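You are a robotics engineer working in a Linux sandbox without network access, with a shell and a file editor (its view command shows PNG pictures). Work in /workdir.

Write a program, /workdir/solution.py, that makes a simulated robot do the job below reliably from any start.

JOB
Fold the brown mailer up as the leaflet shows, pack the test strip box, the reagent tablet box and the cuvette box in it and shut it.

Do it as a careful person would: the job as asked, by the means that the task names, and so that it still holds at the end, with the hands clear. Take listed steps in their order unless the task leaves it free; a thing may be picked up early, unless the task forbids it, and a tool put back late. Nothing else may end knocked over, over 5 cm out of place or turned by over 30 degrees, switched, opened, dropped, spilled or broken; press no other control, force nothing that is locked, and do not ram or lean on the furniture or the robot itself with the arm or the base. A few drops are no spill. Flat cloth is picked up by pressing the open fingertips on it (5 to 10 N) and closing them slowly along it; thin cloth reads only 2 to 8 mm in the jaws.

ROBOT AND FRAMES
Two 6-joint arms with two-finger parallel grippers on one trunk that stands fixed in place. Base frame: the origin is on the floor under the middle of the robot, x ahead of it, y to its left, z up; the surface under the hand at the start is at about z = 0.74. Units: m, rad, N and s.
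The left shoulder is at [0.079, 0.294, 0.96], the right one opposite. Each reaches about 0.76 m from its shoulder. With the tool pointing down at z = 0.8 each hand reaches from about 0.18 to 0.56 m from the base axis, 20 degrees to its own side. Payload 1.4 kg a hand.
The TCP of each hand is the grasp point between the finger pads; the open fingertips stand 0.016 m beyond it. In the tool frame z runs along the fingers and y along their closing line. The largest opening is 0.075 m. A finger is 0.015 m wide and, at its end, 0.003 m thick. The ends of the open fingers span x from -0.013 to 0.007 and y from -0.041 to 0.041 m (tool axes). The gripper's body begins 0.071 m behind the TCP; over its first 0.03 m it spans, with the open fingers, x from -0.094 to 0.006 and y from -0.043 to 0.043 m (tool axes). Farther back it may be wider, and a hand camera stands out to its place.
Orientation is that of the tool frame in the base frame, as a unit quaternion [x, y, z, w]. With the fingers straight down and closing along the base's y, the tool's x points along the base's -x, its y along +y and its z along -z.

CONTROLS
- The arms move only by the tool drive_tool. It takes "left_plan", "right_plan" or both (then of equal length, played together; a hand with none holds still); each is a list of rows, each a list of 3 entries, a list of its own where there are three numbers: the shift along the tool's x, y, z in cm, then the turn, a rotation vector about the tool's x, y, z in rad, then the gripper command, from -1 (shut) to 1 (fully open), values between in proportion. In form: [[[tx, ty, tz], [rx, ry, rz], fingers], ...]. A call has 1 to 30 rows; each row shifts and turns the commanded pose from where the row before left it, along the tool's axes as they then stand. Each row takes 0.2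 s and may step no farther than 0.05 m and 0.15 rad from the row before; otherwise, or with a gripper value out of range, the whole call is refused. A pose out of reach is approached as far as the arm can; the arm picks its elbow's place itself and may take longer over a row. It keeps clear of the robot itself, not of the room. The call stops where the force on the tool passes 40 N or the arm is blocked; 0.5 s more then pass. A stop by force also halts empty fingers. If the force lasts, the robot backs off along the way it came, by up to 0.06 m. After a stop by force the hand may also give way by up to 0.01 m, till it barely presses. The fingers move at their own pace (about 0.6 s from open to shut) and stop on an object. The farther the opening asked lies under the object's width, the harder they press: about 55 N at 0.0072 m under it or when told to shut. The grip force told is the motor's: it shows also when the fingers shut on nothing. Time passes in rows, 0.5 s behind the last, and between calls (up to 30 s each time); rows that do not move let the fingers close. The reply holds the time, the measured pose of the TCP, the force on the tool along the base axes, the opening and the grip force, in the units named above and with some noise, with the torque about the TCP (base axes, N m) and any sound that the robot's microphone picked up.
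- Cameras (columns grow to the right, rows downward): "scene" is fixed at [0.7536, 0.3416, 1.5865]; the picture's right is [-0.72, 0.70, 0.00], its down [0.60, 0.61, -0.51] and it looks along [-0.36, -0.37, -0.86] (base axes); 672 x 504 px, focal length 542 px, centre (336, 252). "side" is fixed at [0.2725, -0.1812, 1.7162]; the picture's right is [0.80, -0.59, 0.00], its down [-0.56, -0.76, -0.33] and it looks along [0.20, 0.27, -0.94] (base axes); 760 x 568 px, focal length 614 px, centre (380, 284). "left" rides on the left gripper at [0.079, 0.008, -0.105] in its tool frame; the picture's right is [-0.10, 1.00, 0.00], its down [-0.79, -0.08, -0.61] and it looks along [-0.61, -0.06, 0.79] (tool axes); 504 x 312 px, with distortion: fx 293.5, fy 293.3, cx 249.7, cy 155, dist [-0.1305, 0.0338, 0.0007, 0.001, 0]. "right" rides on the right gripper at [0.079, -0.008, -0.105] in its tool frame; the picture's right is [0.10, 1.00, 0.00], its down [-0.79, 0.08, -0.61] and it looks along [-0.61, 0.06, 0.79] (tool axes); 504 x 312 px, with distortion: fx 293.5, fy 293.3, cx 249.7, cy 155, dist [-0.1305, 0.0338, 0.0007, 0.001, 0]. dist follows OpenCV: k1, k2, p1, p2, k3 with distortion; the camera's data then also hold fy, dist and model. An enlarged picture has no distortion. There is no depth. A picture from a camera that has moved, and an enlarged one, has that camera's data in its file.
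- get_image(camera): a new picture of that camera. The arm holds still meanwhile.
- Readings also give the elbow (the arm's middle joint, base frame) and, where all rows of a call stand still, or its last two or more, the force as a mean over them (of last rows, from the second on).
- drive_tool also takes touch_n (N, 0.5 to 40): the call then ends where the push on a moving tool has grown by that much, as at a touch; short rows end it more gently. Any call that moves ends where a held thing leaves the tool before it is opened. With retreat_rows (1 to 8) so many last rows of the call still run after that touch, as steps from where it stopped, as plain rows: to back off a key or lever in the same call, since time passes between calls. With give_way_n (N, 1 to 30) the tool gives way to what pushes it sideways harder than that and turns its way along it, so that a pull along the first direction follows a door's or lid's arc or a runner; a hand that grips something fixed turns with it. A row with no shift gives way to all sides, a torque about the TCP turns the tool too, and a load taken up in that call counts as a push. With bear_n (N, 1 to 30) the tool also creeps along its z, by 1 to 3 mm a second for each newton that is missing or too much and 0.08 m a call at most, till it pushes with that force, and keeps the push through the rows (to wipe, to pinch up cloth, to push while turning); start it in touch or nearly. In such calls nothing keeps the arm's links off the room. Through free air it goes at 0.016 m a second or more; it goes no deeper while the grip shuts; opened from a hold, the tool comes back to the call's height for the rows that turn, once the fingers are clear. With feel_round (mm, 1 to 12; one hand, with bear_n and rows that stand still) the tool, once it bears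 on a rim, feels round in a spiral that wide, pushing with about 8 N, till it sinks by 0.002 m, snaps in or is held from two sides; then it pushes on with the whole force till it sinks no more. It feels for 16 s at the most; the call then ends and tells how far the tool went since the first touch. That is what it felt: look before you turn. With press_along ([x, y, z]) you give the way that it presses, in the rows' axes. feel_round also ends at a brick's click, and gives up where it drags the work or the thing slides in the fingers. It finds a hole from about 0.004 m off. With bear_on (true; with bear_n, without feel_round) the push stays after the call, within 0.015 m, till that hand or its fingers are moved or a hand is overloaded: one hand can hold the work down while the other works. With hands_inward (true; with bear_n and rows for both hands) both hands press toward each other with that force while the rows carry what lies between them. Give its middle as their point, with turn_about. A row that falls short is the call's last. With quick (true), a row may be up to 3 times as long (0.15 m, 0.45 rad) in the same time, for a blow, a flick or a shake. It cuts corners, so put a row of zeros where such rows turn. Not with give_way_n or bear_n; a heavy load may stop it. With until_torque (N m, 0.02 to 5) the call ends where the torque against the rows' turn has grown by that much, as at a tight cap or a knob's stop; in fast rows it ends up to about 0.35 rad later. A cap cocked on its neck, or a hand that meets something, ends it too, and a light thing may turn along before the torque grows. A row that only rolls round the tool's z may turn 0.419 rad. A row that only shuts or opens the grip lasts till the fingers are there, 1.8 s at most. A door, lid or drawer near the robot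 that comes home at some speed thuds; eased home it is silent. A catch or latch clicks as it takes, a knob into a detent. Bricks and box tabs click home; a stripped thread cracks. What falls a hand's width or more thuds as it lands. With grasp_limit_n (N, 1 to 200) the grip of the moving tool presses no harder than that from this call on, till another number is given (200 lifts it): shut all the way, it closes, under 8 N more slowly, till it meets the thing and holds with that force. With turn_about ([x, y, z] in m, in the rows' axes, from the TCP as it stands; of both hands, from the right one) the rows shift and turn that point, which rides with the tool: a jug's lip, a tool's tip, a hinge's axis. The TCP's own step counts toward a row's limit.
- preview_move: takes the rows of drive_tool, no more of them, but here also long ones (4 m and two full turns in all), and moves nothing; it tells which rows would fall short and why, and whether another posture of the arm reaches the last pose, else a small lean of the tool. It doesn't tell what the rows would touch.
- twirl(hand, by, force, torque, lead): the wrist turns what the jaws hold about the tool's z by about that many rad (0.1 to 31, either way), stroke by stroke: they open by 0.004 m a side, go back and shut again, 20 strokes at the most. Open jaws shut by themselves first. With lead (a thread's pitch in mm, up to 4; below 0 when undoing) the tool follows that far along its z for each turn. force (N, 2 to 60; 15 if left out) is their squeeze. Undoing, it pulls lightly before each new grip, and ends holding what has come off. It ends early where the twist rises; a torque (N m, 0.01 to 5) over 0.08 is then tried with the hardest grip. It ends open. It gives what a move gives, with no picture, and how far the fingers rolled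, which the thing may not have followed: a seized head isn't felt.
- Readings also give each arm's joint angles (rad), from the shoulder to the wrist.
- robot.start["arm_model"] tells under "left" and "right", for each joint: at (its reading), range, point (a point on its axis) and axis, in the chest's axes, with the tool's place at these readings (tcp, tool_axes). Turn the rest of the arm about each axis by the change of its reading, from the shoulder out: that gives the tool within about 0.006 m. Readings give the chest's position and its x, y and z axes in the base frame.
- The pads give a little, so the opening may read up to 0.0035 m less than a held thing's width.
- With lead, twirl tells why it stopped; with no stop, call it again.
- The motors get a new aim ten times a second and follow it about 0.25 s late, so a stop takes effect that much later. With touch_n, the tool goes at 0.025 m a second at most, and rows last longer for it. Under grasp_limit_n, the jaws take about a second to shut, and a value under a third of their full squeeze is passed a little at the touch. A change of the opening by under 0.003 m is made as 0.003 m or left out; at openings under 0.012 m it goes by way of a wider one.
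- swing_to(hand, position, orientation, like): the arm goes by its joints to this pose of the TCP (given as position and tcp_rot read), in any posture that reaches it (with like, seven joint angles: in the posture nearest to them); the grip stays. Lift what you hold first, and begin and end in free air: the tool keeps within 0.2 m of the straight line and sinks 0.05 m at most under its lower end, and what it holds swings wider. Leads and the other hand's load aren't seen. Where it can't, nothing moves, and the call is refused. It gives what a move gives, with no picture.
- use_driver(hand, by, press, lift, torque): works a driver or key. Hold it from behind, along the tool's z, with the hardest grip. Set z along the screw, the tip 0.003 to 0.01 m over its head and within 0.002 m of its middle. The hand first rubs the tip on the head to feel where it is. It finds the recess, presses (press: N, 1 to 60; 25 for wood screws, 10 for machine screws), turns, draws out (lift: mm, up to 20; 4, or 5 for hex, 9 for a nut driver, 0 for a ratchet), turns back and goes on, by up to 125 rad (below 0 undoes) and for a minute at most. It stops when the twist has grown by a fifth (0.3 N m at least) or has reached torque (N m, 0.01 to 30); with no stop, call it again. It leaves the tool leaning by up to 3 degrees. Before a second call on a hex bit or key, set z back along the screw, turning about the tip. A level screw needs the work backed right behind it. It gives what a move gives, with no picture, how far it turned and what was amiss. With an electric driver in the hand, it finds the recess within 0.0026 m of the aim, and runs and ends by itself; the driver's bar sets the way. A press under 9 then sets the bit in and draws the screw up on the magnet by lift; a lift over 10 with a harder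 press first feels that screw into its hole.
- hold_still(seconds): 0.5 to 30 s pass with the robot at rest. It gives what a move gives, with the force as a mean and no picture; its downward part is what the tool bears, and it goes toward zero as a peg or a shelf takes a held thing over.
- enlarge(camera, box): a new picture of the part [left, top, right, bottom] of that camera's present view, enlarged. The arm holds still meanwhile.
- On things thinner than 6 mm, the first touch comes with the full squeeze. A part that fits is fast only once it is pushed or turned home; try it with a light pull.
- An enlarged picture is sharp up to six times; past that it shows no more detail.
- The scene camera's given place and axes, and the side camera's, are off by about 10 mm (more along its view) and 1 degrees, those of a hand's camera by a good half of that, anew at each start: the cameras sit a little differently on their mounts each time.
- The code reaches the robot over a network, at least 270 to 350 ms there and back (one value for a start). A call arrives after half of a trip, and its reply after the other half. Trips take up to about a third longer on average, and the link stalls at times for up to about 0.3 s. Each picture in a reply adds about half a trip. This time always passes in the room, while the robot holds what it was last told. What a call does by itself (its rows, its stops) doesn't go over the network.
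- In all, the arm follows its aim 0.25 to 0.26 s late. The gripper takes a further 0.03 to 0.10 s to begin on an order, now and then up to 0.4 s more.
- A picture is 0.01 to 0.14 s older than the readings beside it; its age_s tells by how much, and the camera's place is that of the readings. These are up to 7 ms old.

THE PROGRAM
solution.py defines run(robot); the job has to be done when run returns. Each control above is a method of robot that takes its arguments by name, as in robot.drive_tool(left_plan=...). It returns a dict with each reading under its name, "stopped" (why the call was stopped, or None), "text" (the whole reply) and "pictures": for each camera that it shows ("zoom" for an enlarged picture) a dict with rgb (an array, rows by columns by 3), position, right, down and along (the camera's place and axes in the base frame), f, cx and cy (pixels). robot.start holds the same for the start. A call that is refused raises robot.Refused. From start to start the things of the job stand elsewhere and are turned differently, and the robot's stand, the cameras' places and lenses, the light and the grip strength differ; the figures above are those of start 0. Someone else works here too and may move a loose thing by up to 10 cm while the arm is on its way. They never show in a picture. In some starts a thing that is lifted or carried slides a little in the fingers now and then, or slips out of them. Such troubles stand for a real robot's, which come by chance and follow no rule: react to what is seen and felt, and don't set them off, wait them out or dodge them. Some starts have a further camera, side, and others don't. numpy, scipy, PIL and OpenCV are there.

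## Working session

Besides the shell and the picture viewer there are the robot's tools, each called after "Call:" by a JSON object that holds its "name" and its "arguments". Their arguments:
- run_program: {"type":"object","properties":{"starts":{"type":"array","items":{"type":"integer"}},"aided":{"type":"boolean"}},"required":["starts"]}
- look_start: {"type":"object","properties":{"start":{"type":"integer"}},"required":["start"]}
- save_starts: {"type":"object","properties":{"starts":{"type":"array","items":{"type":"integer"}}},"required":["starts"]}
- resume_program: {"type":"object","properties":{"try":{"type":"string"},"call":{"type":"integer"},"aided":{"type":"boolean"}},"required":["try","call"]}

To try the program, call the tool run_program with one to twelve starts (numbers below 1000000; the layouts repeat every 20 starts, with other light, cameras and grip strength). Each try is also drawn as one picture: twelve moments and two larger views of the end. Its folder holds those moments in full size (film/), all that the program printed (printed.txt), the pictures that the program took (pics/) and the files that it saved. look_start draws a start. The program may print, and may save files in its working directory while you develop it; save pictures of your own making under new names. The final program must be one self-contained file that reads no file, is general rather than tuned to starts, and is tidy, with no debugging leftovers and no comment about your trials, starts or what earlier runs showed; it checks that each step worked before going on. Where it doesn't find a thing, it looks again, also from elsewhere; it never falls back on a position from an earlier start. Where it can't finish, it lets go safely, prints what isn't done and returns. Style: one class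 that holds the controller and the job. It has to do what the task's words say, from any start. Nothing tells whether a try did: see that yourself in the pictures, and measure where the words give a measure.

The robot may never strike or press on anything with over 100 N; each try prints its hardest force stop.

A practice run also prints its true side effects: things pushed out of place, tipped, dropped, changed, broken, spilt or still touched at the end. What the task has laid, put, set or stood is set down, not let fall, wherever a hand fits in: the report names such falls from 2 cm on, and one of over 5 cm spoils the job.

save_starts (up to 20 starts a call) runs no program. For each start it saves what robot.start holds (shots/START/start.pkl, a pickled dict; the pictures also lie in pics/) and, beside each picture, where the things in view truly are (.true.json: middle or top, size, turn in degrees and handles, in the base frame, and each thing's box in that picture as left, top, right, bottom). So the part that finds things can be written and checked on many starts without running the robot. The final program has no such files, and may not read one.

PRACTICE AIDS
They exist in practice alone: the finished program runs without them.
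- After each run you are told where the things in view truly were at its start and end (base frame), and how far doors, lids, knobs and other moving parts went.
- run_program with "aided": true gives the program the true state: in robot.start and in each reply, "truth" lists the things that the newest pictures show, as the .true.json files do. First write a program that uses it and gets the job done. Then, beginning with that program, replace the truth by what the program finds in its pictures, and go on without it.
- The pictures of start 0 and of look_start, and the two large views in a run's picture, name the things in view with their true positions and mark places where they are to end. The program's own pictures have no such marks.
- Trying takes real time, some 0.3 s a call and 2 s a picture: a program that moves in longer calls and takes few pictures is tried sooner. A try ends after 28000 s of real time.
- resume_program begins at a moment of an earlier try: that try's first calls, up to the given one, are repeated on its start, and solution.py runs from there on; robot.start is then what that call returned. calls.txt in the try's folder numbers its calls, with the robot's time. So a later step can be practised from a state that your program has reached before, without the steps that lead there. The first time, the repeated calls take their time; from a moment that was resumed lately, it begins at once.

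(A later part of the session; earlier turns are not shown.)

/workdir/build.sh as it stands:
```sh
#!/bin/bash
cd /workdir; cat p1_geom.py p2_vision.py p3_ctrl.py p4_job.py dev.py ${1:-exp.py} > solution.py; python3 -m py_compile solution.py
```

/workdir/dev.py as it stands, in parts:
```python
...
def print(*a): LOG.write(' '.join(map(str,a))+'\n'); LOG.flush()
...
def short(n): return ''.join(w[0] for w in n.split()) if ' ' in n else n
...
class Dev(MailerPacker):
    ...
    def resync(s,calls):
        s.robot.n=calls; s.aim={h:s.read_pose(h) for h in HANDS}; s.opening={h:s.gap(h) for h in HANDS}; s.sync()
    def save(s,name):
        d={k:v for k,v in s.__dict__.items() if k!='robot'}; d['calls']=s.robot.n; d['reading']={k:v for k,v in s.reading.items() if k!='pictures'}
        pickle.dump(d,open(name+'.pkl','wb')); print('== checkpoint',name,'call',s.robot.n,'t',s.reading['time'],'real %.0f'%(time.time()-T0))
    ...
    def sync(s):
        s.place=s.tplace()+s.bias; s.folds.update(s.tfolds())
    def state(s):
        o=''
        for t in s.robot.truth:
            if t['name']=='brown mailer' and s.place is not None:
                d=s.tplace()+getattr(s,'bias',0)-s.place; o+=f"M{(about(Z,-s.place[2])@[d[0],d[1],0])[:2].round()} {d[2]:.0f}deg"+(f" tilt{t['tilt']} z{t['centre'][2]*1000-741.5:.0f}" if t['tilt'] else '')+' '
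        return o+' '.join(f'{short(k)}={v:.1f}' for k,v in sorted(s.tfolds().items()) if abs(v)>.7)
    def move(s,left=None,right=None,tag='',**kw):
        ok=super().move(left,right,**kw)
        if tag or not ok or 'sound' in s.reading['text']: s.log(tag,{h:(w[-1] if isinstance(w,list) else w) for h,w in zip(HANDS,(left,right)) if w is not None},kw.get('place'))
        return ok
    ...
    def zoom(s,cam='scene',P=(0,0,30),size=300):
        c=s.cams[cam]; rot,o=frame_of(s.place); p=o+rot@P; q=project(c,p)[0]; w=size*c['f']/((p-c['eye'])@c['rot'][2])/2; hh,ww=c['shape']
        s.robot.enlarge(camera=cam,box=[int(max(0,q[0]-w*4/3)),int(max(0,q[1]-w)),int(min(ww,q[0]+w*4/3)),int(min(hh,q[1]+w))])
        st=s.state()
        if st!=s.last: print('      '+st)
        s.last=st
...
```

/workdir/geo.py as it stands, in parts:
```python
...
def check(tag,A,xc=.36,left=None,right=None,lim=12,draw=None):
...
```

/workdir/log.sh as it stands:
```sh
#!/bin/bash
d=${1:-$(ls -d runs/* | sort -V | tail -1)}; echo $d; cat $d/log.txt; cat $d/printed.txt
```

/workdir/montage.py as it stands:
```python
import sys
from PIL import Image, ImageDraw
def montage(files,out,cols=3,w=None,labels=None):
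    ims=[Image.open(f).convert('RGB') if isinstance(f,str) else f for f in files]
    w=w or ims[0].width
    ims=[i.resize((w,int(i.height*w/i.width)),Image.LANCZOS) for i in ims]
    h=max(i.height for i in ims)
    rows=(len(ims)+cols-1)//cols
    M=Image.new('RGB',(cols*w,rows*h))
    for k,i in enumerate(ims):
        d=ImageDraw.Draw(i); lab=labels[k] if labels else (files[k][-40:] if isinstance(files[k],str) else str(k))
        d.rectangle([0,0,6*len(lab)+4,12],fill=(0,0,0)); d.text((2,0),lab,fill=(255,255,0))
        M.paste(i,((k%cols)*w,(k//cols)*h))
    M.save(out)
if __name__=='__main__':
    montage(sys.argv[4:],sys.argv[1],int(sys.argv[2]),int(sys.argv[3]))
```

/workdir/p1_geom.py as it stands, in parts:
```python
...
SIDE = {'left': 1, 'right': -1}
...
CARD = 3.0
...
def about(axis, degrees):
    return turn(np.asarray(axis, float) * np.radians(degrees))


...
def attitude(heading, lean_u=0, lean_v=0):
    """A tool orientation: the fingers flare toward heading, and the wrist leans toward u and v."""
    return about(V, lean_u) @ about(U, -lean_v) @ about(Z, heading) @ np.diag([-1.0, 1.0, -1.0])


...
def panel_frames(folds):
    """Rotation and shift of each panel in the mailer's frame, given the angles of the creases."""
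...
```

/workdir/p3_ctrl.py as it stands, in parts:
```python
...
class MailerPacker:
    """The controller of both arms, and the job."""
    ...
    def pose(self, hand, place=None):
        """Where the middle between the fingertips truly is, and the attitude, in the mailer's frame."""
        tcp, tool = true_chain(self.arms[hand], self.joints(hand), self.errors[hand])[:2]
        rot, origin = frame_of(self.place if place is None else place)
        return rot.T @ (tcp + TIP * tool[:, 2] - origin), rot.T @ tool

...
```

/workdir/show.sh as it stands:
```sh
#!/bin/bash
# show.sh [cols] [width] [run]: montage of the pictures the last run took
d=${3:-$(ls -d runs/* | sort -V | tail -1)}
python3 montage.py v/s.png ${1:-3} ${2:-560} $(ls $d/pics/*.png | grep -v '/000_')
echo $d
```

```bash
cd /workdir; cat >> p4_job.py <<'E'

    def vise(self, hand, back=0, opening=0, press=0, wall=None, tilt=0):
        """The station of a hand that pinches the front wall, or stands back from there."""
        k = SIDE[hand]
        bend = about(V, (self.folds['front'] if wall is None else wall) - 90)
        tool = bend @ attitude(-k * 90, 0, k * 25)
        tip = [-54, k * 50, CARD / 2] + bend @ (32 * Z) - back * tool[:, 2]
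        pivot = k * (98 if self.folds.get(hand + ' outer', 0) > 45 else 228) * V
        roll = about(U, -k * np.degrees(tilt / (abs(pivot[1]) + 228)))
        return roll @ (tip - pivot) + pivot, roll @ tool, opening, -press * Z

    def ear_stations(self, hand, end, angles, off=5, push=0):
        k, name = SIDE[hand], f'{hand} {end} ear'
        tool = attitude(k * 80, -30, k * 33) if end == 'back' else attitude(k * 72, 2, k * 30)
        stations = []
        for angle in angles:
            rot, shift = panel_frames({**self.folds, name: angle})[name]
            stations.append((rot @ [88 if end == 'back' else -88, k * 133, -off] + shift, tool, 0, push * rot[:, 2]))
        return stations
E
cat >> dev.py <<'E'
OTHER={'left':'right','right':'left'}
def backed(s,d): return (s[0]-d*s[1][:,2],)+tuple(s[1:3])
def grip(c,h):
    mv=lambda w,**kw:c.move(**{h:w},**kw)
    mv([c.vise(h,70,36),c.vise(h,35,36),c.vise(h,0,36)],grasp_limit_n=200)
    mv([c.vise(h)]*4,tag='vise')
    mv([c.vise(h,wall=88,press=p) for p in (5,14)],tag='pressed')
def ungrip(c,h):
    c.move(**{h:[c.vise(h,wall=88)]+[c.vise(h,0,30,wall=86)]*2+[c.vise(h,80,30,wall=86)]},tag='ungrip')
def ear(c,h,end,top=142):
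    k=SIDE[h]; name=f'{h} {end} ear'; mv=lambda w,**kw:c.move(**{h:w},**kw); a0=c.folds[name]
    p=c.ear_stations(h,end,[a0],off=28 if end=='back' else 24)[0]
    mv([backed(p,90),backed(p,40),p],tag='behind '+short(name))
    mv(c.ear_stations(h,end,np.linspace(a0,top,12),push=2.8),step=12,tag='top')
    c.robot.hold_still(seconds=5); c.zoom('side',(0,k*60,30),250)
    e=c.ear_stations(h,end,[120,100,80,62])
    mv(e+[backed(e[-1],90)],step=20,tag='off')
E
cat > exp.py <<'E'
def run(robot):
    c=Dev(robot,'038_start16/walls.pkl'); c.resync(96); print(c.place,c.pose('left')[0],c.pose('right')[0],c.state())
    c.move(([0,230,180],attitude(20,-20,30),0),([-80,-150,170],attitude(45,-10,-25),36))
    grip(c,'right'); c.zoom('side',(0,0,30),350); c.sync()
    ear(c,'left','back'); ear(c,'left','front'); c.save('earsL')
    c.zoom('side',(0,0,30),350)
E
./build.sh
```

```text
(no output)
```

Call:
{"name": "resume_program", "arguments": {"try": "038_start16", "call": 96, "aided": true}}

```text
start 16: the program ran to its end; ended at 238 s after 16 calls; force stops 0; side effects: kit box front is still touched; picture: runs/040_start16/film.png
truly, at the start (base frame, m): brown mailer middle [0.356, 0.009, 0.741], turned -85.0 degrees; test strip box middle [0.516, 0.378, 0.748], turned 173.0 degrees; brown mailer inside top [0.36, 0.01, 0.743], turned -85.0 degrees; reagent tablet box middle [0.301, 0.296, 0.749], turned -110.0 degrees; cuvette box middle [0.278, -0.244, 0.748], turned -64.0 degrees; brown mailer right outer wall middle [0.367, -0.119, 0.741], turned to -0.0 degrees (shut 90.0, open 0.0); brown mailer right front ear middle [0.284, -0.117, 0.741], turned to -0.0 degrees (shut 90.0, open 0.0); brown mailer right wall top middle [0.371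, -0.153, 0.741], turned to 0.0 degrees (shut 90.0, open 0.0); brown mailer left inner wall middle [0.338, 0.204, 0.741], turned to 0.0 degrees (shut 90.0, open 0.0); brown mailer right inner wall middle [0.374, -0.186, 0.741], turned to 0.0 degrees (shut 90.0, open 0.0); brown mailer front wall middle [0.272, 0.002, 0.741], turned to 0.0 degrees (shut 90.0, open 0.0); brown mailer right back ear middle [0.449, -0.102, 0.741], turned to 0.0 degrees (shut 90.0, open 0.0); brown mailer left wall top middle [0.341, 0.171, 0.741], turned to 0.0 degrees (shut 90.0, open 0.0); brown mailer back wall middle [0.44, 0.017, 0.741], turned to -0.0 degrees (shut 90.0, open 0.0); brown mailer left outer wall middle [0.344, 0.138, 0.741], turned to -0.0 degrees (shut 90.0, open 0.0); brown mailer left back ear middle [0.428, 0.135, 0.741], turned to 0.0 degrees (shut 90.0, open 0.0)
truly, at the end (base frame, m): brown mailer middle [0.401, -0.007, 0.742], turned -89.0 degrees; test strip box middle [0.516, 0.378, 0.748], turned 173.0 degrees; brown mailer inside top [0.405, -0.007, 0.743], turned -89.0 degrees; reagent tablet box middle [0.301, 0.296, 0.749], turned -110.0 degrees; cuvette box middle [0.25, -0.258, 0.748], turned -47.0 degrees; brown mailer front wall middle [0.345, -0.008, 0.772], turned to 87.2 degrees (shut 90.0, open 0.0); brown mailer right front ear middle [0.336, -0.124, 0.77], turned to -32.0 degrees (shut 90.0, open 0.0); brown mailer right outer wall middle [0.404, -0.136, 0.742], turned to 0.5 degrees (shut 90.0, open 0.0); brown mailer left front ear middle [0.367, 0.088, 0.772], turned to 87.5 degrees (shut 90.0, open 0.0); brown mailer left lid wing middle [0.483, 0.105, 0.851], turned to 5.4 degrees (shut 90.0, open 0.0); brown mailer right wall top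 middle [0.405, -0.17, 0.742], turned to 1.0 degrees (shut 90.0, open 0.0); brown mailer left wall top middle [0.397, 0.156, 0.742], turned to 0.5 degrees (shut 90.0, open 0.0); brown mailer left inner wall middle [0.396, 0.189, 0.742], turned to 0.0 degrees (shut 90.0, open 0.0); brown mailer back wall middle [0.464, -0.005, 0.771], turned to 73.0 degrees (shut 90.0, open 0.0); brown mailer left back ear middle [0.438, 0.094, 0.776], turned to 79.1 degrees (shut 90.0, open 0.0); brown mailer left outer wall middle [0.397, 0.122, 0.742], turned to 0.0 degrees (shut 90.0, open 0.0)
truly, parts that move: brown mailer right outer wall turns from 90 (shut) to 0 (open) degrees: -0 at the start, -0.1 to 0.5 on the way, 0.5 at the end; brown mailer right front ear turns from 90 (shut) to 0 (open) degrees: -0 at the start, -32.2 to -0 on the way, -32 at the end; brown mailer right wall top turns from 90 (shut) to 0 (open) degrees: 0 at the start, 0 to 1.1 on the way, 1 at the end; brown mailer left inner wall turns from 90 (shut) to 0 (open) degrees: 0 at the start, 0 to 0 on the way, 0 at the end; brown mailer right inner wall turns from 90 (shut) to 0 (open) degrees: 0 at the start, 0 to 0 on the way, 0 at the end; brown mailer front wall turns from 90 (shut) to 0 (open) degrees: 0 at the start, 0 to 92.1 on the way, 87.2 at the end; brown mailer right back ear turns from 90 (shut) to 0 (open) degrees: 0 at the start, -29.4 to 0 on the way, -12.8 at the end; brown mailer left wall top turns from 90 (shut) to 0 (open) degrees: 0 at the start, 0 to 0.5 on the way, 0.5 at the end
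```

```bash
cd /workdir; ./log.sh; ./show.sh 2 700
```

```text
runs/040_start16
[391.5  -5.6   1.1] [ 60.8 170.4 260.9] [  -5.9 -177.8   41.4] M[0. 0.] 0deg back=87.7 flap=0.9 front=78.9 lw=5.4 lid=2.4 rbe=-12.8 rfe=-32.1 rt=1.1
vise #99 | r [-58.8 -50.4  30.5] e[ 1.4 -0.4 -2.4] F[ 0.  0. -0.] g2.4 
      M[ 2. -0.] 1deg back=86.8 front=78.3 lfe=-32.1 lw=5.4 lid=2.2 rbe=-12.8 rfe=-32.1 rt=1.1
pressed #100 | r [-56.2 -52.3  29.3] e[-1.1 -2.3 -4.2] F[ 1.  2. 10.] g2.4 
      M[ 1. -0.] 0deg back=86.5 front=87.3 lfe=-32.1 lw=5.4 lid=2.2 rbe=-12.8 rfe=-32.1 rt=1.1
behind lbe #102 | l [ 82.3 132.5  34.5] e[-2.5 -1.1  0.8] F[-3. -0.  3.] g0.0 
      M[0. 0.] 0deg back=86.5 front=87.3 lbe=-12.8 lw=5.4 rbe=-12.8 rfe=-32.1 rt=1.1
top #103 | l [30.6 66.6 42.3] e[ 3.  -2.5  5.1] F[-3.  3.  2.] g0.0 
      M[-1.  0.] 1deg back=73.2 front=87.4 lbe=134.7 lfe=-32.1 lw=5.4 rfe=-32.0 rt=1.1
      M[-1. -1.] 1deg back=73.0 front=87.4 lbe=135.3 lfe=-32.1 lw=5.4 rfe=-32.0 rt=1.1
off #106 | l [-11.8 166.8 103.1] e[ 0.3 -0.8  0.5] F[ 2. -1. -2.] g0.0 
      M[-1. -1.] 1deg back=73.0 front=87.3 lbe=79.1 lfe=-32.1 lw=5.4 rfe=-32.0 rt=1.1
behind lfe #107 | l [-98.1 111.4  35.9] e[-0.7 -2.3  2.5] F[ 0. -1.  3.] g0.0 
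      M[-1. -1.] 1deg back=73.0 front=87.3 lbe=79.1 lfe=-32.1 rbe=-12.8 rfe=-32.0 rt=1.0
top #108 | l [-33.5  66.5  38.8] e[-6.4 -2.6  2. ] F[ 2.  1. -0.] g0.0 
      M[-0. -1.] 0deg back=73.0 front=87.3 lbe=79.1 lfe=149.0 lw=5.4 rfe=-32.0 rt=1.0
      M[-0. -1.] 0deg back=73.0 front=87.3 lbe=79.1 lfe=149.1 lw=5.4 rfe=-32.0 rt=1.0
off #111 | l [-23.2 163.6 114.3] e[-0.7  0.  -0.5] F[ 3.  0. -1.] g0.0 
      M[-0. -1.] 0deg back=73.0 front=87.2 lbe=79.1 lfe=87.5 lw=5.4 rfe=-32.0 rt=1.0
== checkpoint earsL call 111 t 237.1 real 145
runs/040_start16
```

```bash
cd /workdir
cat >> p4_job.py <<'E'

    def roll_stations(self, hand):
        """Stations that stand a side wall up, roll its inner wall over and straddle the two."""
        k, stations = SIDE[hand], []
        for v, z, lean_u, lean_v, opening, push_v, push_z in (
                (205, 9, -10, 56, 0, 0, 0), (198, 30, -12, 56, 0, -0.5, 1.5), (183, 56, -16, 56, 0, -1, 1.5),
                (160, 82, -20, 56, 30, -1.5, 1), (132, 98, -24, 56, 58, -2, 0.5), (104, 103, -28, 56, 60, -2.5, 0),
                (84, 102, -28, 56, 60, -5, -1), (68, 97, -28, 54, 60, -4.5, -3), (54, 80, -28, 35, 56, -2, -5),
                (50, 62, -28, 18, 54, 0, -6), (50, 45, -28, 5, 52, 2, -6), (54, 28, -28, 0, 48, 3, -5),
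                (56, 20, -28, 0, 46, 3, -3)):
            tool = about(U, -k * lean_v) @ attitude(0, lean_u, 0)
            tip = [-8, k * v, z] + k * tool[:, 1] * opening / 2
            stations.append((tip, tool, opening, [0, k * push_v, push_z]))
        return stations
E
cat > t.py <<'E'
import geo,numpy as np
exec(open('p1_geom.py').read()); exec(open('p2_vision.py').read()); exec(open('p3_ctrl.py').read()+open('p4_job.py').read())
c=MailerPacker.__new__(MailerPacker); c.folds={'front':88}
A=dict(F=88,B=84,lid=2,lfe=88,lbe=85,lw=5)
S=c.roll_stations('left'); Vs=c.vise('right')[:3]
for s,(o,t) in zip(S,((12,0),(22,0),(36,0),(54,0),(72,0),(88,0),(90,13),(90,24),(90,38),(90,48),(90,60),(90,68),(90,72))):
    geo.check(f'{o},{t}',{**A,'lo':o,'lt':t,'li':t},.39,left=s[:3],right=Vs,lim=16)
E
python3 t.py
```

```text
12,0       | l table=16 li=-0 | r F=-2 | hh=inf
22,0       | l li=-1 | r F=-2 | hh=inf
36,0       | l li=-1 | r F=-2 | hh=inf
54,0       | l li=-1 | r F=-2 | hh=inf
72,0       | l li=-1 | r F=-2 | hh=inf
88,0       | l li=-1 | r F=-2 | hh=inf
90,13      | l lo=15 li=-1 | r F=-2 | hh=inf
90,24      | l lfe=3 lbe=14 lo=2 lt=14 li=-1 | r F=-2 | hh=inf
90,38      | l lfe=0 lbe=12 lo=-1 lt=10 li=-1 | r F=-2 | hh=55
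90,48      | l lfe=3 lbe=12 lo=1 lt=8 li=-1 lw=12 | r F=-2 | hh=37
90,60      | l lfe=4 lbe=11 lo=2 lt=5 li=-1 lw=12 | r F=-2 | hh=23
90,68      | l lid=15 lfe=4 lbe=7 lo=2 lt=4 li=-1 lw=12 | r F=-2 | hh=5
90,72      | l base=14 F=15 lid=15 lfe=4 lbe=4 lo=2 lt=4 li=1 lw=12 | r F=-2 | hh=4
```

```bash
cd /workdir; sed -i 's/attitude(-k \* 90, 0, k \* 25)/attitude(-k * 90, 0, k * 36)/; s/tip = \[-54, k \* 50, CARD/tip = [-54, k * 58, CARD/' p4_job.py; python3 t.py | tail -3
cat >> dev.py <<'E'
def side(c,h):
    k=SIDE[h]; o=OTHER[h]; mv=lambda w,**kw:c.move(**{h:w},**kw); S=c.roll_stations(h)
    s=S[0]; out=(s[0]+[0,k*45,2],)+s[1:]
    c.move(**{h:[(out[0]+[0,0,90],)+out[1:],out],o:[c.vise(o,wall=88),c.vise(o,wall=90,tilt=40)]},tag='tilt')
    c.zoom('scene',(0,k*150,30),300)
    mv([s],tag='under')
    c.move(**{o:[c.vise(o,wall=88),c.vise(o,wall=88,press=15)]},step=5,tag='down')
    mv(S[1:6],step=15,tag='up')
    for i in range(6,len(S)):
        mv([S[i]],step=10,tag=f'roll{i}')
        if i in (8,12): c.zoom('side',(0,k*80,30),220)
    c.save('straddle')
    e=S[-1]; 
    for w in (34,22,14,8,0):
        mv([([-8,k*(100-max(w,10)/2),22],e[1],w)]*3,tag=f'pinch{w}')
    c.zoom('side',(0,k*80,30),220)
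    mv([([-8,k*95,22],e[1],30)]*3+[backed(([-8,k*95,22],e[1],30),80)],tag='off')
    c.zoom('side',(0,k*80,30),220)
E
cat > exp.py <<'E'
def run(robot):
    c=Dev(robot,'040_start16/earsL.pkl'); c.sync()
    c.move(right=[c.vise('right',0,30)]*3,tag='regrip'); c.move(right=[c.vise('right')]*4)
    side(c,'left'); c.save('sideL')
E
./build.sh
```

```text
90,60      | l lfe=4 lbe=11 lo=2 lt=5 li=-1 lw=12 | r F=-2 rfe=8 | hh=52
90,68      | l lid=15 lfe=4 lbe=7 lo=2 lt=4 li=-1 lw=12 | r F=-2 rfe=8 | hh=51
90,72      | l base=14 F=15 lid=15 lfe=4 lbe=4 lo=2 lt=4 li=1 lw=12 | r F=-2 rfe=8 | hh=53
```

Call:
{"name": "resume_program", "arguments": {"try": "040_start16", "call": 111, "aided": true}}

```text
start 16: the program ran to its end; ended at 274 s after 24 calls; force stops 0; side effects: kit box front is still touched; picture: runs/041_start16/film.png
truly, at the start (base frame, m): brown mailer middle [0.356, 0.009, 0.741], turned -85.0 degrees; test strip box middle [0.516, 0.378, 0.748], turned 173.0 degrees; brown mailer inside top [0.36, 0.01, 0.743], turned -85.0 degrees; reagent tablet box middle [0.301, 0.296, 0.749], turned -110.0 degrees; cuvette box middle [0.278, -0.244, 0.748], turned -64.0 degrees; brown mailer right outer wall middle [0.367, -0.119, 0.741], turned to -0.0 degrees (shut 90.0, open 0.0); brown mailer right front ear middle [0.284, -0.117, 0.741], turned to -0.0 degrees (shut 90.0, open 0.0); brown mailer right wall top middle [0.371, -0.153, 0.741], turned to 0.0 degrees (shut 90.0, open 0.0); brown mailer left inner wall middle [0.338, 0.204, 0.741], turned to 0.0 degrees (shut 90.0, open 0.0); brown mailer right inner wall middle [0.374, -0.186, 0.741], turned to 0.0 degrees (shut 90.0, open 0.0); brown mailer front wall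 middle [0.272, 0.002, 0.741], turned to 0.0 degrees (shut 90.0, open 0.0); brown mailer right back ear middle [0.449, -0.102, 0.741], turned to 0.0 degrees (shut 90.0, open 0.0); brown mailer left wall top middle [0.341, 0.171, 0.741], turned to 0.0 degrees (shut 90.0, open 0.0); brown mailer back wall middle [0.44, 0.017, 0.741], turned to -0.0 degrees (shut 90.0, open 0.0); brown mailer left outer wall middle [0.344, 0.138, 0.741], turned to -0.0 degrees (shut 90.0, open 0.0); brown mailer left back ear middle [0.428, 0.135, 0.741], turned to 0.0 degrees (shut 90.0, open 0.0)
truly, at the end (base frame, m): brown mailer middle [0.404, -0.006, 0.742], turned -88.0 degrees; test strip box middle [0.516, 0.378, 0.748], turned 173.0 degrees; brown mailer inside top [0.408, -0.006, 0.744], turned -88.0 degrees; reagent tablet box middle [0.301, 0.296, 0.749], turned -110.0 degrees; cuvette box middle [0.25, -0.258, 0.748], turned -47.0 degrees; brown mailer right front ear middle [0.339, -0.123, 0.77], turned to -32.0 degrees (shut 90.0, open 0.0); brown mailer left inner wall middle [0.401, 0.103, 0.81], turned to 71.6 degrees (shut 90.0, open 0.0); brown mailer front wall middle [0.348, -0.008, 0.773], turned to 86.5 degrees (shut 90.0, open 0.0); brown mailer left front ear middle [0.37, 0.089, 0.774], turned to 87.5 degrees (shut 90.0, open 0.0); brown mailer left wall top middle [0.401, 0.13, 0.795], turned to 31.9 degrees (shut 90.0, open 0.0); brown mailer right outer wall middle [0.408, -0.135, 0.742], turned to 0.7 degrees (shut 90.0, open 0.0); brown mailer left outer wall middle [0.401, 0.111, 0.767], turned to 51.7 degrees (shut 90.0, open 0.0); brown mailer left back ear middle [0.44, 0.094, 0.777], turned to 79.1 degrees (shut 90.0, open 0.0); brown mailer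 right wall top middle [0.408, -0.169, 0.742], turned to 1.0 degrees (shut 90.0, open 0.0); brown mailer right back ear middle [0.473, -0.122, 0.768], turned to -11.8 degrees (shut 90.0, open 0.0); brown mailer left lid wing middle [0.48, 0.105, 0.854], turned to 5.5 degrees (shut 90.0, open 0.0)
truly, parts that move: brown mailer right outer wall turns from 90 (shut) to 0 (open) degrees: -0 at the start, -0 to 2.3 on the way, 0.7 at the end; brown mailer right front ear turns from 90 (shut) to 0 (open) degrees: -0 at the start, -32.1 to -0 on the way, -32 at the end; brown mailer right wall top turns from 90 (shut) to 0 (open) degrees: 0 at the start, 0 to 1.1 on the way, 1 at the end; brown mailer left inner wall turns from 90 (shut) to 0 (open) degrees: 0 at the start, 0 to 123.8 on the way, 71.6 at the end; brown mailer right inner wall turns from 90 (shut) to 0 (open) degrees: 0 at the start, 0 to 0.5 on the way, 0.5 at the end; brown mailer front wall turns from 90 (shut) to 0 (open) degrees: 0 at the start, 0 to 87.4 on the way, 86.5 at the end; brown mailer right back ear turns from 90 (shut) to 0 (open) degrees: 0 at the start, -12.8 to 0 on the way, -11.8 at the end; brown mailer left wall top turns from 90 (shut) to 0 (open) degrees: 0 at the start, 0 to 63.6 on the way, 31.9 at the end
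```

```bash
cd /workdir; ./log.sh; ./show.sh 3 600
```

```text
runs/041_start16
regrip #112 | r [-54.4 -59.7  31.9] e[ 1.1 -1.7 -1.5] F[ 1.  1. -2.] g30.3 
      M[0. 0.] 0deg front=87.2 lbe=79.1 lfe=87.5 lw=5.4 rbe=-12.8 rfe=-32.0 rt=1.0
tilt #114 | l [-10.1 248.3  11.7] e[-2.1 -1.7  0.7] F[-3. -1.  2.] g0.0 | r [-52.4 -63.1  46.7] e[ 1.6 -1.5 -1.5] F[ 0.  1. -2.] g2.4 
      M[ 2. -1.] 1deg tilt6 z14 back=73.2 front=84.8 rbe=-12.7 rfe=-32.0 ro=2.3 rt=1.0
      M[ 2. -1.] 1deg tilt6 z14 back=73.2 front=84.7 rbe=-12.7 rfe=-32.0 ro=2.3 rt=1.0
under #116 | l [ -9.7 202.8   9.9] e[-1.7 -2.2  0.9] F[ 2.  2. -2.] g0.0 
      M[ 2. -2.] 1deg tilt6 z14 back=73.2 front=84.7 lbe=79.0 lfe=87.5 lo=1.4 lt=0.9 rbe=-12.6 rfe=-32.0 ro=2.3 rt=1.0
down #117 | r [-56.4 -62.3  30.1] e[-1.2 -4.3 -3.4] F[-0.  1. 12.] g2.4 
      M[ 3. -2.] 0deg back=73.3 front=87.0 lbe=79.0 lfe=87.5 li=5.0 lo=9.2 lt=5.5 rbe=-11.8 rfe=-32.0 ro=0.8 rt=1.0
up #118 | l [-11.7 116.8  82.3] e[-3.7 -4.   4.2] F[ 0.  1. -0.] g60.9 
      M[ 3. -2.] 0deg front=86.9 lbe=87.5 lfe=88.8 li=6.3 lo=84.5 lt=7.1 lw=5.4 rbe=-11.8 rfe=-32.0 ro=0.8 rt=1.0
roll6 #119 | l [-13.5  95.9  81.8] e[-5.5 -4.8  4.7] F[-3.  2.  3.] g60.9 
      M[ 3. -2.] 0deg front=86.9 lbe=90.6 lfe=90.1 li=11.4 lo=90.4 lt=13.1 lw=5.4 rbe=-11.8 rfe=-32.0 ro=0.8 rt=1.0
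roll7 #120 | l [-13.7  82.7  73.9] e[-5.7 -3.   1.1] F[-1.  3.  4.] g60.9 
      M[ 3. -2.] 0deg front=86.9 lbe=92.0 lfe=90.1 li=13.7 lo=90.4 lt=30.3 lw=5.4 rbe=-11.8 rfe=-32.0 ro=0.8 rt=1.0
roll8 #121 | l [-13.2  75.6  62.5] e[-5.2 -1.4 -1.5] F[ 2. -0.  0.] g55.8 
      M[ 3. -2.] 0deg back=73.5 front=86.9 lbe=96.5 lfe=90.3 li=14.6 lo=90.4 lt=58.6 lw=5.4 rfe=-32.0 ro=0.8 rt=1.0
      M[ 3. -2.] 0deg back=73.5 front=86.9 lbe=96.7 lfe=90.2 li=13.9 lo=90.4 lt=58.6 lw=5.4 rfe=-32.0 ro=0.8 rt=1.0
roll9 #123 | l [-13.1  77.6  52.3] e[-5.1  1.9 -1.3] F[-3.  3.  4.] g53.1 
      M[ 3. -2.] 0deg back=73.7 front=86.9 lbe=98.0 lfe=89.9 li=36.0 lo=90.3 lt=63.6 lw=5.5 rfe=-32.0 ro=0.8 rt=1.0
roll10 #124 | l [-13.6  80.4  41.3] e[-5.6  4.5 -1.4] F[-2.  1.  3.] g53.1 
      M[ 3. -2.] 0deg back=73.7 front=86.9 lbe=95.9 lfe=89.8 li=65.7 lo=90.2 lt=58.4 lw=5.5 rfe=-32.0 ro=0.8 rt=1.0
roll11 #125 | l [-13.4  82.5  27.8] e[-5.4  4.5 -0.2] F[-3.  1.  4.] g48.0 
      M[ 3. -2.] 0deg back=73.6 front=86.9 lbe=91.4 lfe=89.4 li=88.8 lo=89.3 lt=52.8 lw=5.5 rfe=-32.0 ro=0.8 rt=1.0
roll12 #126 | l [-12.4  81.8  21.6] e[-4.4  2.8  1.6] F[-0. -1.  4.] g45.3 
      M[ 3. -2.] 0deg back=73.8 front=86.9 lbe=89.0 lfe=89.3 li=96.7 lo=88.6 lt=49.3 lw=5.5 rfe=-32.0 ro=0.8 rt=1.0
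      M[ 3. -2.] 0deg back=73.8 front=86.9 lbe=89.0 lfe=89.3 li=96.9 lo=88.6 lt=49.1 lw=5.5 rfe=-32.0 ro=0.8 rt=1.0
== checkpoint straddle call 127 t 262.1 real 157
pinch34 #128 | l [-12.6  81.1  21.8] e[-4.6 -1.9 -0.2] F[ 0. -1. -0.] g33.6 stopped in row 3 (left hand): the held thing left the tool; the commanded pose is now the measured one 
      M[ 3. -2.] 0deg back=74.1 front=87.0 lbe=89.2 lfe=89.4 li=106.5 lo=89.1 lt=44.7 lw=5.5 rfe=-32.0 ro=0.8 rt=1.0
pinch22 #129 | l [-9.2 84.8 22.2] e[-1.2 -4.2  0.2] F[-2.  1.  1.] g23.7 stopped in row 3 (left hand): the held thing left the tool; the commanded pose is now the measured one 
      M[ 5. -3.] 0deg back=74.5 front=86.5 lbe=89.3 lfe=89.5 li=114.1 lo=89.6 lt=45.7 lw=5.5 rfe=-32.0 rt=1.0
pinch14 #130 | l [-7.7 89.2 21.9] e[ 0.3 -3.8 -0.1] F[ 1. -2.  0.] g16.2 
      M[ 6. -3.] 0deg back=75.2 front=86.4 lbe=89.5 lfe=89.5 li=118.1 lo=89.9 lt=50.4 lw=5.5 rfe=-32.0 rt=1.0
pinch8 #131 | l [-7.7 92.  22.1] e[ 0.3 -3.   0.1] F[-2. -0.  0.] g9.9 
      M[ 6. -3.] 0deg back=75.7 front=86.4 lbe=90.0 lfe=90.0 li=123.7 lo=90.5 lt=53.0 lw=5.5 rfe=-32.0 rt=1.0
pinch0 #132 | l [-7.9 92.7 21.9] e[ 0.1 -2.3 -0.1] F[ 1. -4.  0.] g8.4 
      M[ 6. -3.] 0deg back=76.2 front=86.4 lbe=90.0 lfe=89.9 li=123.8 lo=90.5 lt=55.0 lw=5.5 rfe=-32.0 rt=1.0
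      M[ 6. -3.] 0deg back=76.3 front=86.4 lbe=90.0 lfe=89.9 li=123.7 lo=90.5 lt=55.2 lw=5.5 rfe=-32.0 rt=1.0
off #134 | l [-44.8  94.8  91.4] e[ 0.8 -0.2 -1.3] F[ 1.  0. -3.] g30.3 
      M[3. 1.] 1deg front=86.5 lbe=79.3 lfe=87.6 li=71.7 lo=51.7 lt=31.9 lw=5.5 rbe=-11.8 rfe=-32.0 rt=1.0
      M[3. 1.] 1deg front=86.5 lbe=79.1 lfe=87.5 li=71.6 lo=51.7 lt=31.9 lw=5.5 rbe=-11.8 rfe=-32.0 rt=1.0
== checkpoint sideL call 135 t 273.7 real 201
runs/041_start16
```

View /workdir/v/s.png

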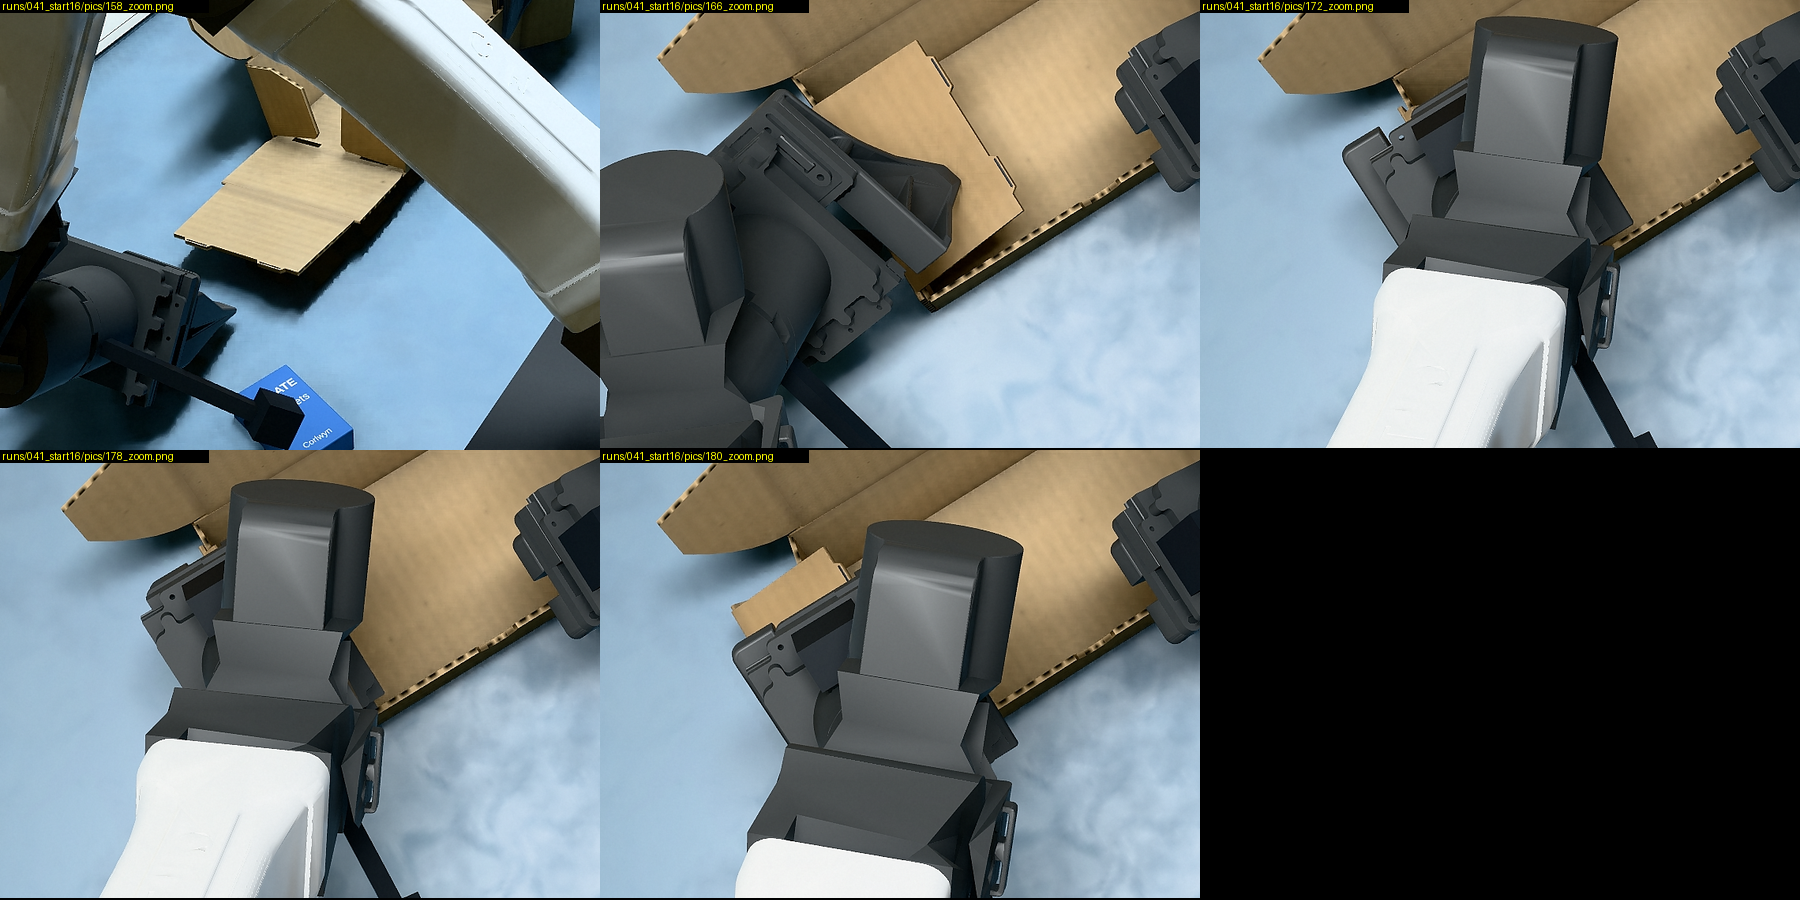

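```bash
cd /workdir; cat > exp.py <<'E'
def run(robot):
    c=Dev(robot,'041_start16/straddle.pkl'); c.sync(); h='left'; k=1; mv=lambda w,**kw:c.move(**{h:w},**kw)
    R=attitude(0,-28,0)
    mv([([-8,k*88,30],R,0)]*2+[([-8,k*93,34],R,0)]*5,grasp_limit_n=20,tag='pinch')
    for z,p in ((32,5),(30,10),(26,14),(21,16),(16,16)):
        mv([([-8,k*93,z],R,0,-p*Z)]*2,tag=f'down{z}')
    mv([([-8,k*93,18],R,0,-5*Z)]*4,grasp_limit_n=200,tag='hard')
    mv([([-8,k*93,16],R,0,-25*Z)]*3,tag='hard down')
    mv([([-8,k*93,20],R,0)]+[([-8,k*93,20],R,24)]*3,tag='open')
    mv([backed(([-8,k*93,22],R,30),110)],tag='off')
    c.zoom('scene',(0,k*80,30),220)
E
./build.sh
```

```text
(no output)
```

Call:
{"name": "resume_program", "arguments": {"try": "041_start16", "call": 127, "aided": true}}

```text
start 16: the program ran to its end; ended at 279 s after 11 calls; force stops 0; side effects: kit box front is still touched; picture: runs/042_start16/film.png
truly, at the start (base frame, m): brown mailer middle [0.356, 0.009, 0.741], turned -85.0 degrees; test strip box middle [0.516, 0.378, 0.748], turned 173.0 degrees; brown mailer inside top [0.36, 0.01, 0.743], turned -85.0 degrees; reagent tablet box middle [0.301, 0.296, 0.749], turned -110.0 degrees; cuvette box middle [0.278, -0.244, 0.748], turned -64.0 degrees; brown mailer right outer wall middle [0.367, -0.119, 0.741], turned to -0.0 degrees (shut 90.0, open 0.0); brown mailer right front ear middle [0.284, -0.117, 0.741], turned to -0.0 degrees (shut 90.0, open 0.0); brown mailer right wall top middle [0.371, -0.153, 0.741], turned to 0.0 degrees (shut 90.0, open 0.0); brown mailer left inner wall middle [0.338, 0.204, 0.741], turned to 0.0 degrees (shut 90.0, open 0.0); brown mailer right inner wall middle [0.374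, -0.186, 0.741], turned to 0.0 degrees (shut 90.0, open 0.0); brown mailer front wall middle [0.272, 0.002, 0.741], turned to 0.0 degrees (shut 90.0, open 0.0); brown mailer right back ear middle [0.449, -0.102, 0.741], turned to 0.0 degrees (shut 90.0, open 0.0); brown mailer left wall top middle [0.341, 0.171, 0.741], turned to 0.0 degrees (shut 90.0, open 0.0); brown mailer back wall middle [0.44, 0.017, 0.741], turned to -0.0 degrees (shut 90.0, open 0.0); brown mailer left outer wall middle [0.344, 0.138, 0.741], turned to -0.0 degrees (shut 90.0, open 0.0); brown mailer left back ear middle [0.428, 0.135, 0.741], turned to 0.0 degrees (shut 90.0, open 0.0)
truly, at the end (base frame, m): brown mailer middle [0.404, -0.009, 0.742], turned -89.0 degrees; test strip box middle [0.516, 0.378, 0.748], turned 173.0 degrees; brown mailer inside top [0.408, -0.009, 0.743], turned -89.0 degrees; reagent tablet box middle [0.301, 0.296, 0.749], turned -110.0 degrees; cuvette box middle [0.25, -0.258, 0.748], turned -47.0 degrees; brown mailer right front ear middle [0.338, -0.126, 0.77], turned to -32.0 degrees (shut 90.0, open 0.0); brown mailer front wall middle [0.348, -0.01, 0.772], turned to 87.0 degrees (shut 90.0, open 0.0); brown mailer right outer wall middle [0.407, -0.138, 0.742], turned to 0.7 degrees (shut 90.0, open 0.0); brown mailer left inner wall middle [0.401, 0.101, 0.809], turned to 71.8 degrees (shut 90.0, open 0.0); brown mailer left front ear middle [0.37, 0.086, 0.772], turned to 87.5 degrees (shut 90.0, open 0.0); brown mailer left wall top middle [0.401, 0.127, 0.793], turned to 31.9 degrees (shut 90.0, open 0.0); brown mailer right wall top middle [0.407, -0.172, 0.742], turned to 1.0 degrees (shut 90.0, open 0.0); brown mailer left outer wall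 middle [0.401, 0.108, 0.766], turned to 51.6 degrees (shut 90.0, open 0.0); brown mailer right back ear middle [0.471, -0.126, 0.769], turned to -11.8 degrees (shut 90.0, open 0.0); brown mailer back wall middle [0.464, -0.008, 0.771], turned to 77.5 degrees (shut 90.0, open 0.0); brown mailer left back ear middle [0.439, 0.091, 0.775], turned to 79.1 degrees (shut 90.0, open 0.0)
truly, parts that move: brown mailer right outer wall turns from 90 (shut) to 0 (open) degrees: -0 at the start, -0 to 2.3 on the way, 0.7 at the end; brown mailer right front ear turns from 90 (shut) to 0 (open) degrees: -0 at the start, -32 to -0 on the way, -32 at the end; brown mailer right wall top turns from 90 (shut) to 0 (open) degrees: 0 at the start, 0 to 1 on the way, 1 at the end; brown mailer left inner wall turns from 90 (shut) to 0 (open) degrees: 0 at the start, 0 to 123.8 on the way, 71.8 at the end; brown mailer right inner wall turns from 90 (shut) to 0 (open) degrees: 0 at the start, 0 to 0.5 on the way, 0.5 at the end; brown mailer front wall turns from 90 (shut) to 0 (open) degrees: 0 at the start, 0 to 87.2 on the way, 87 at the end; brown mailer right back ear turns from 90 (shut) to 0 (open) degrees: 0 at the start, -12.8 to 0 on the way, -11.8 at the end; brown mailer left wall top turns from 90 (shut) to 0 (open) degrees: 0 at the start, 0 to 63.6 on the way, 31.9 at the end
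```

```bash
cd /workdir; ./log.sh
```

```text
runs/042_start16
pinch #128 | l [-9.3 87.9 36.7] e[-1.3 -5.1  2.7] F[-0. -0. -1.] g24.3 
      M[-0. -1.] 0deg back=74.0 front=87.2 lbe=89.2 lfe=89.4 li=107.5 lo=89.1 lt=44.6 lw=5.5 rfe=-32.0 ro=0.8 rt=1.0
down32 #129 | l [-10.2  88.6  34.9] e[-2.2 -4.4  2.9] F[-1. -0. 11.] g22.8 
      M[-0. -1.] 0deg back=74.3 front=86.8 lbe=89.3 lfe=89.4 li=111.2 lo=89.3 lt=42.4 lw=5.5 rfe=-32.0 ro=0.8 rt=1.0
down30 #130 | l [-10.7  89.3  33.6] e[-2.7 -3.7  3.6] F[-2.  1. 17.] g21.9 
      M[-0. -1.] 0deg back=74.5 front=86.8 lbe=89.3 lfe=89.4 li=112.4 lo=89.4 lt=42.6 lw=5.5 rfe=-32.0 ro=0.8 rt=1.0
down26 #131 | l [-10.7  89.6  30.2] e[-2.7 -3.4  4.2] F[-2.  1. 24.] g21.3 
      M[-0. -1.] 0deg back=74.9 front=86.8 lbe=89.3 lfe=89.4 li=113.4 lo=89.5 lt=44.7 lw=5.5 rfe=-32.0 ro=0.8 rt=1.0
down21 #132 | l [-10.5  90.4  24.5] e[-2.5 -2.6  3.5] F[-2.  1. 23.] g20.7 
      M[-0. -1.] 0deg back=75.2 front=86.8 lbe=89.4 lfe=89.5 li=114.4 lo=89.6 lt=47.2 lw=5.5 rfe=-32.0 ro=0.8 rt=1.0
down16 #133 | l [-9.8 90.8 19. ] e[-1.8 -2.2  3. ] F[-2.  1. 19.] g19.5 
      M[-0. -1.] 0deg back=75.7 front=86.8 lbe=89.4 lfe=89.5 li=115.1 lo=89.7 lt=50.0 lw=5.5 rfe=-32.0 ro=0.8 rt=1.0
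hard #134 | l [-8.8 93.6 19.4] e[-0.8  0.6  1.4] F[ 2. -2.  3.] g8.1 
      M[-0. -1.] 0deg back=76.3 front=86.9 lbe=89.9 lfe=89.9 li=123.8 lo=90.5 lt=55.5 lw=5.5 rfe=-32.0 ro=0.8 rt=1.0
hard down #135 | l [-14.   96.7  14.7] e[-6.   3.7 -1.3] F[-2.  0. 25.] g8.1 
      M[-0. -1.] 0deg back=77.0 front=86.9 lbe=90.0 lfe=89.9 li=123.2 lo=90.5 lt=56.1 lw=5.5 rfe=-32.0 ro=0.8 rt=1.0
open #136 | l [-6.6 88.2 22.1] e[ 1.4 -4.8  2.1] F[ 2. -1. -1.] g22.2 
      M[0. 0.] 0deg back=77.8 front=87.0 lbe=89.6 lfe=89.6 li=120.1 lo=90.0 lt=41.8 lw=5.5 rfe=-32.0 ro=0.8 rt=1.0
off #137 | l [-60.9  91.4 120.4] e[-1.2 -1.6  1.3] F[ 1.  1. -2.] g30.3 
      M[0. 0.] 0deg back=77.5 front=87.0 lbe=79.1 lfe=87.5 li=71.8 lo=51.6 lt=31.9 rbe=-11.8 rfe=-32.0 rt=1.0
```

```bash
cd /workdir; cat >> dev.py <<'E'
def nudge(c,h):
    k=SIDE[h]; R=attitude(0,0,k*58); mv=lambda w,**kw:c.move(**{h:w},**kw)
    mv([([60,k*200,90],R,0),([92,k*150,50],R,0),([92,k*80,38],R,0)],tag='behind')
    mv([([66,k*80,40],R,0,-2*U),([60,k*80,40],R,0,-5*U),([60,k*80,40],R,0,-5*U)],step=10,tag='nudge')
    mv([([80,k*80,40],R,0),([80,k*170,60],R,0)],tag='off')
def side(c,h):
    k=SIDE[h]; o=OTHER[h]; mv=lambda w,**kw:c.move(**{h:w},**kw); S=c.roll_stations(h)
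    s=S[0]; out=(s[0]+[0,k*45,2],)+s[1:]
    c.move(**{h:[(out[0]+[0,0,60],)+out[1:],out],o:[c.vise(o,wall=90),c.vise(o,wall=92,tilt=40)]},tag='tilt')
    mv([s])
    c.move(**{o:[c.vise(o,wall=90),c.vise(o,wall=91,press=15)]},step=5,tag='down')
    mv(S[1:6],step=15,tag='up')
    for i in (6,8,10):
        mv(S[i:i+2],step=10,tag=f'roll{i+1}')
    mv(S[12:],step=10,tag='roll')
    c.save('straddle')
    R=S[-1][1]
    mv([([-8,k*88,22],R,0)]*2+[([-8,k*93,22],R,0)]*4,tag='pinch')
    mv([([-8,k*93,18],R,0,-15*Z)]*3,tag='hard down')
    mv([([-8,k*93,20],R,0)]+[([-8,k*93,20],R,24)]*3,tag='open')
    mv([backed(([-8,k*93,22],R,30),110)],tag='off')
    c.zoom('scene',(0,k*80,30),220)
E
cat > exp.py <<'E'
def run(robot):
    c=Dev(robot,'040_start16/earsL.pkl'); c.sync()
    c.move(right=[c.vise('right',0,30)]*3,tag='regrip'); c.move(right=[c.vise('right')]*4+[c.vise('right',wall=90,press=14)])
    nudge(c,'left')
    side(c,'left'); c.save('sideL')
E
./build.sh
```

```text
(no output)
```

Call:
{"name": "resume_program", "arguments": {"try": "040_start16", "call": 111, "aided": true}}

```text
start 16: the program ran to its end; ended at 272 s after 18 calls; force stops 0; side effects: kit box front is still touched; picture: runs/043_start16/film.png
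truly, at the start (base frame, m): brown mailer middle [0.356, 0.009, 0.741], turned -85.0 degrees; test strip box middle [0.516, 0.378, 0.748], turned 173.0 degrees; brown mailer inside top [0.36, 0.01, 0.743], turned -85.0 degrees; reagent tablet box middle [0.301, 0.296, 0.749], turned -110.0 degrees; cuvette box middle [0.278, -0.244, 0.748], turned -64.0 degrees; brown mailer right outer wall middle [0.367, -0.119, 0.741], turned to -0.0 degrees (shut 90.0, open 0.0); brown mailer right front ear middle [0.284, -0.117, 0.741], turned to -0.0 degrees (shut 90.0, open 0.0); brown mailer right wall top middle [0.371, -0.153, 0.741], turned to 0.0 degrees (shut 90.0, open 0.0); brown mailer left inner wall middle [0.338, 0.204, 0.741], turned to 0.0 degrees (shut 90.0, open 0.0); brown mailer right inner wall middle [0.374, -0.186, 0.741], turned to 0.0 degrees (shut 90.0, open 0.0); brown mailer front wall middle [0.272, 0.002, 0.741], turned to 0.0 degrees (shut 90.0, open 0.0); brown mailer right back ear middle [0.449, -0.102, 0.741], turned to 0.0 degrees (shut 90.0, open 0.0); brown mailer left wall top middle [0.341, 0.171, 0.741], turned to 0.0 degrees (shut 90.0, open 0.0); brown mailer back wall middle [0.44, 0.017, 0.741], turned to -0.0 degrees (shut 90.0, open 0.0); brown mailer left outer wall middle [0.344, 0.138, 0.741], turned to -0.0 degrees (shut 90.0, open 0.0); brown mailer left back ear middle [0.428, 0.135, 0.741], turned to 0.0 degrees (shut 90.0, open 0.0)
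truly, at the end (base frame, m): brown mailer middle [0.404, -0.009, 0.742], turned -89.0 degrees; test strip box middle [0.516, 0.378, 0.748], turned 173.0 degrees; brown mailer inside top [0.408, -0.009, 0.743], turned -89.0 degrees; reagent tablet box middle [0.301, 0.296, 0.749], turned -110.0 degrees; cuvette box middle [0.25, -0.258, 0.748], turned -47.0 degrees; brown mailer right front ear middle [0.339, -0.125, 0.771], turned to -32.0 degrees (shut 90.0, open 0.0); brown mailer front wall middle [0.35, -0.01, 0.772], turned to 90.3 degrees (shut 90.0, open 0.0); brown mailer right outer wall middle [0.406, -0.138, 0.742], turned to 0.8 degrees (shut 90.0, open 0.0); brown mailer left inner wall middle [0.402, 0.098, 0.806], turned to 64.4 degrees (shut 90.0, open 0.0); brown mailer left front ear middle [0.372, 0.086, 0.771], turned to 87.5 degrees (shut 90.0, open 0.0); brown mailer right wall top middle [0.407, -0.172, 0.742], turned to 1.0 degrees (shut 90.0, open 0.0); brown mailer left wall top middle [0.401, 0.127, 0.793], turned to 45.2 degrees (shut 90.0, open 0.0); brown mailer right back ear middle [0.469, -0.126, 0.77], turned to -12.8 degrees (shut 90.0, open 0.0); brown mailer back wall middle [0.461, -0.008, 0.772], turned to 83.1 degrees (shut 90.0, open 0.0); brown mailer left outer wall middle [0.401, 0.109, 0.765], turned to 51.2 degrees (shut 90.0, open 0.0); brown mailer left lid wing middle [0.466, 0.101, 0.855], turned to 8.3 degrees (shut 90.0, open 0.0)
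truly, parts that move: brown mailer right outer wall turns from 90 (shut) to 0 (open) degrees: -0 at the start, -0 to 2.9 on the way, 0.8 at the end; brown mailer right front ear turns from 90 (shut) to 0 (open) degrees: -0 at the start, -32 to -0 on the way, -32 at the end; brown mailer right wall top turns from 90 (shut) to 0 (open) degrees: 0 at the start, 0 to 1 on the way, 1 at the end; brown mailer left inner wall turns from 90 (shut) to 0 (open) degrees: 0 at the start, 0 to 114.8 on the way, 64.4 at the end; brown mailer right inner wall turns from 90 (shut) to 0 (open) degrees: 0 at the start, 0 to 0.4 on the way, 0.4 at the end; brown mailer front wall turns from 90 (shut) to 0 (open) degrees: 0 at the start, 0 to 91 on the way, 90.3 at the end; brown mailer right back ear turns from 90 (shut) to 0 (open) degrees: 0 at the start, -12.8 to 0 on the way, -12.8 at the end; brown mailer left wall top turns from 90 (shut) to 0 (open) degrees: 0 at the start, 0 to 85 on the way, 45.2 at the end
```

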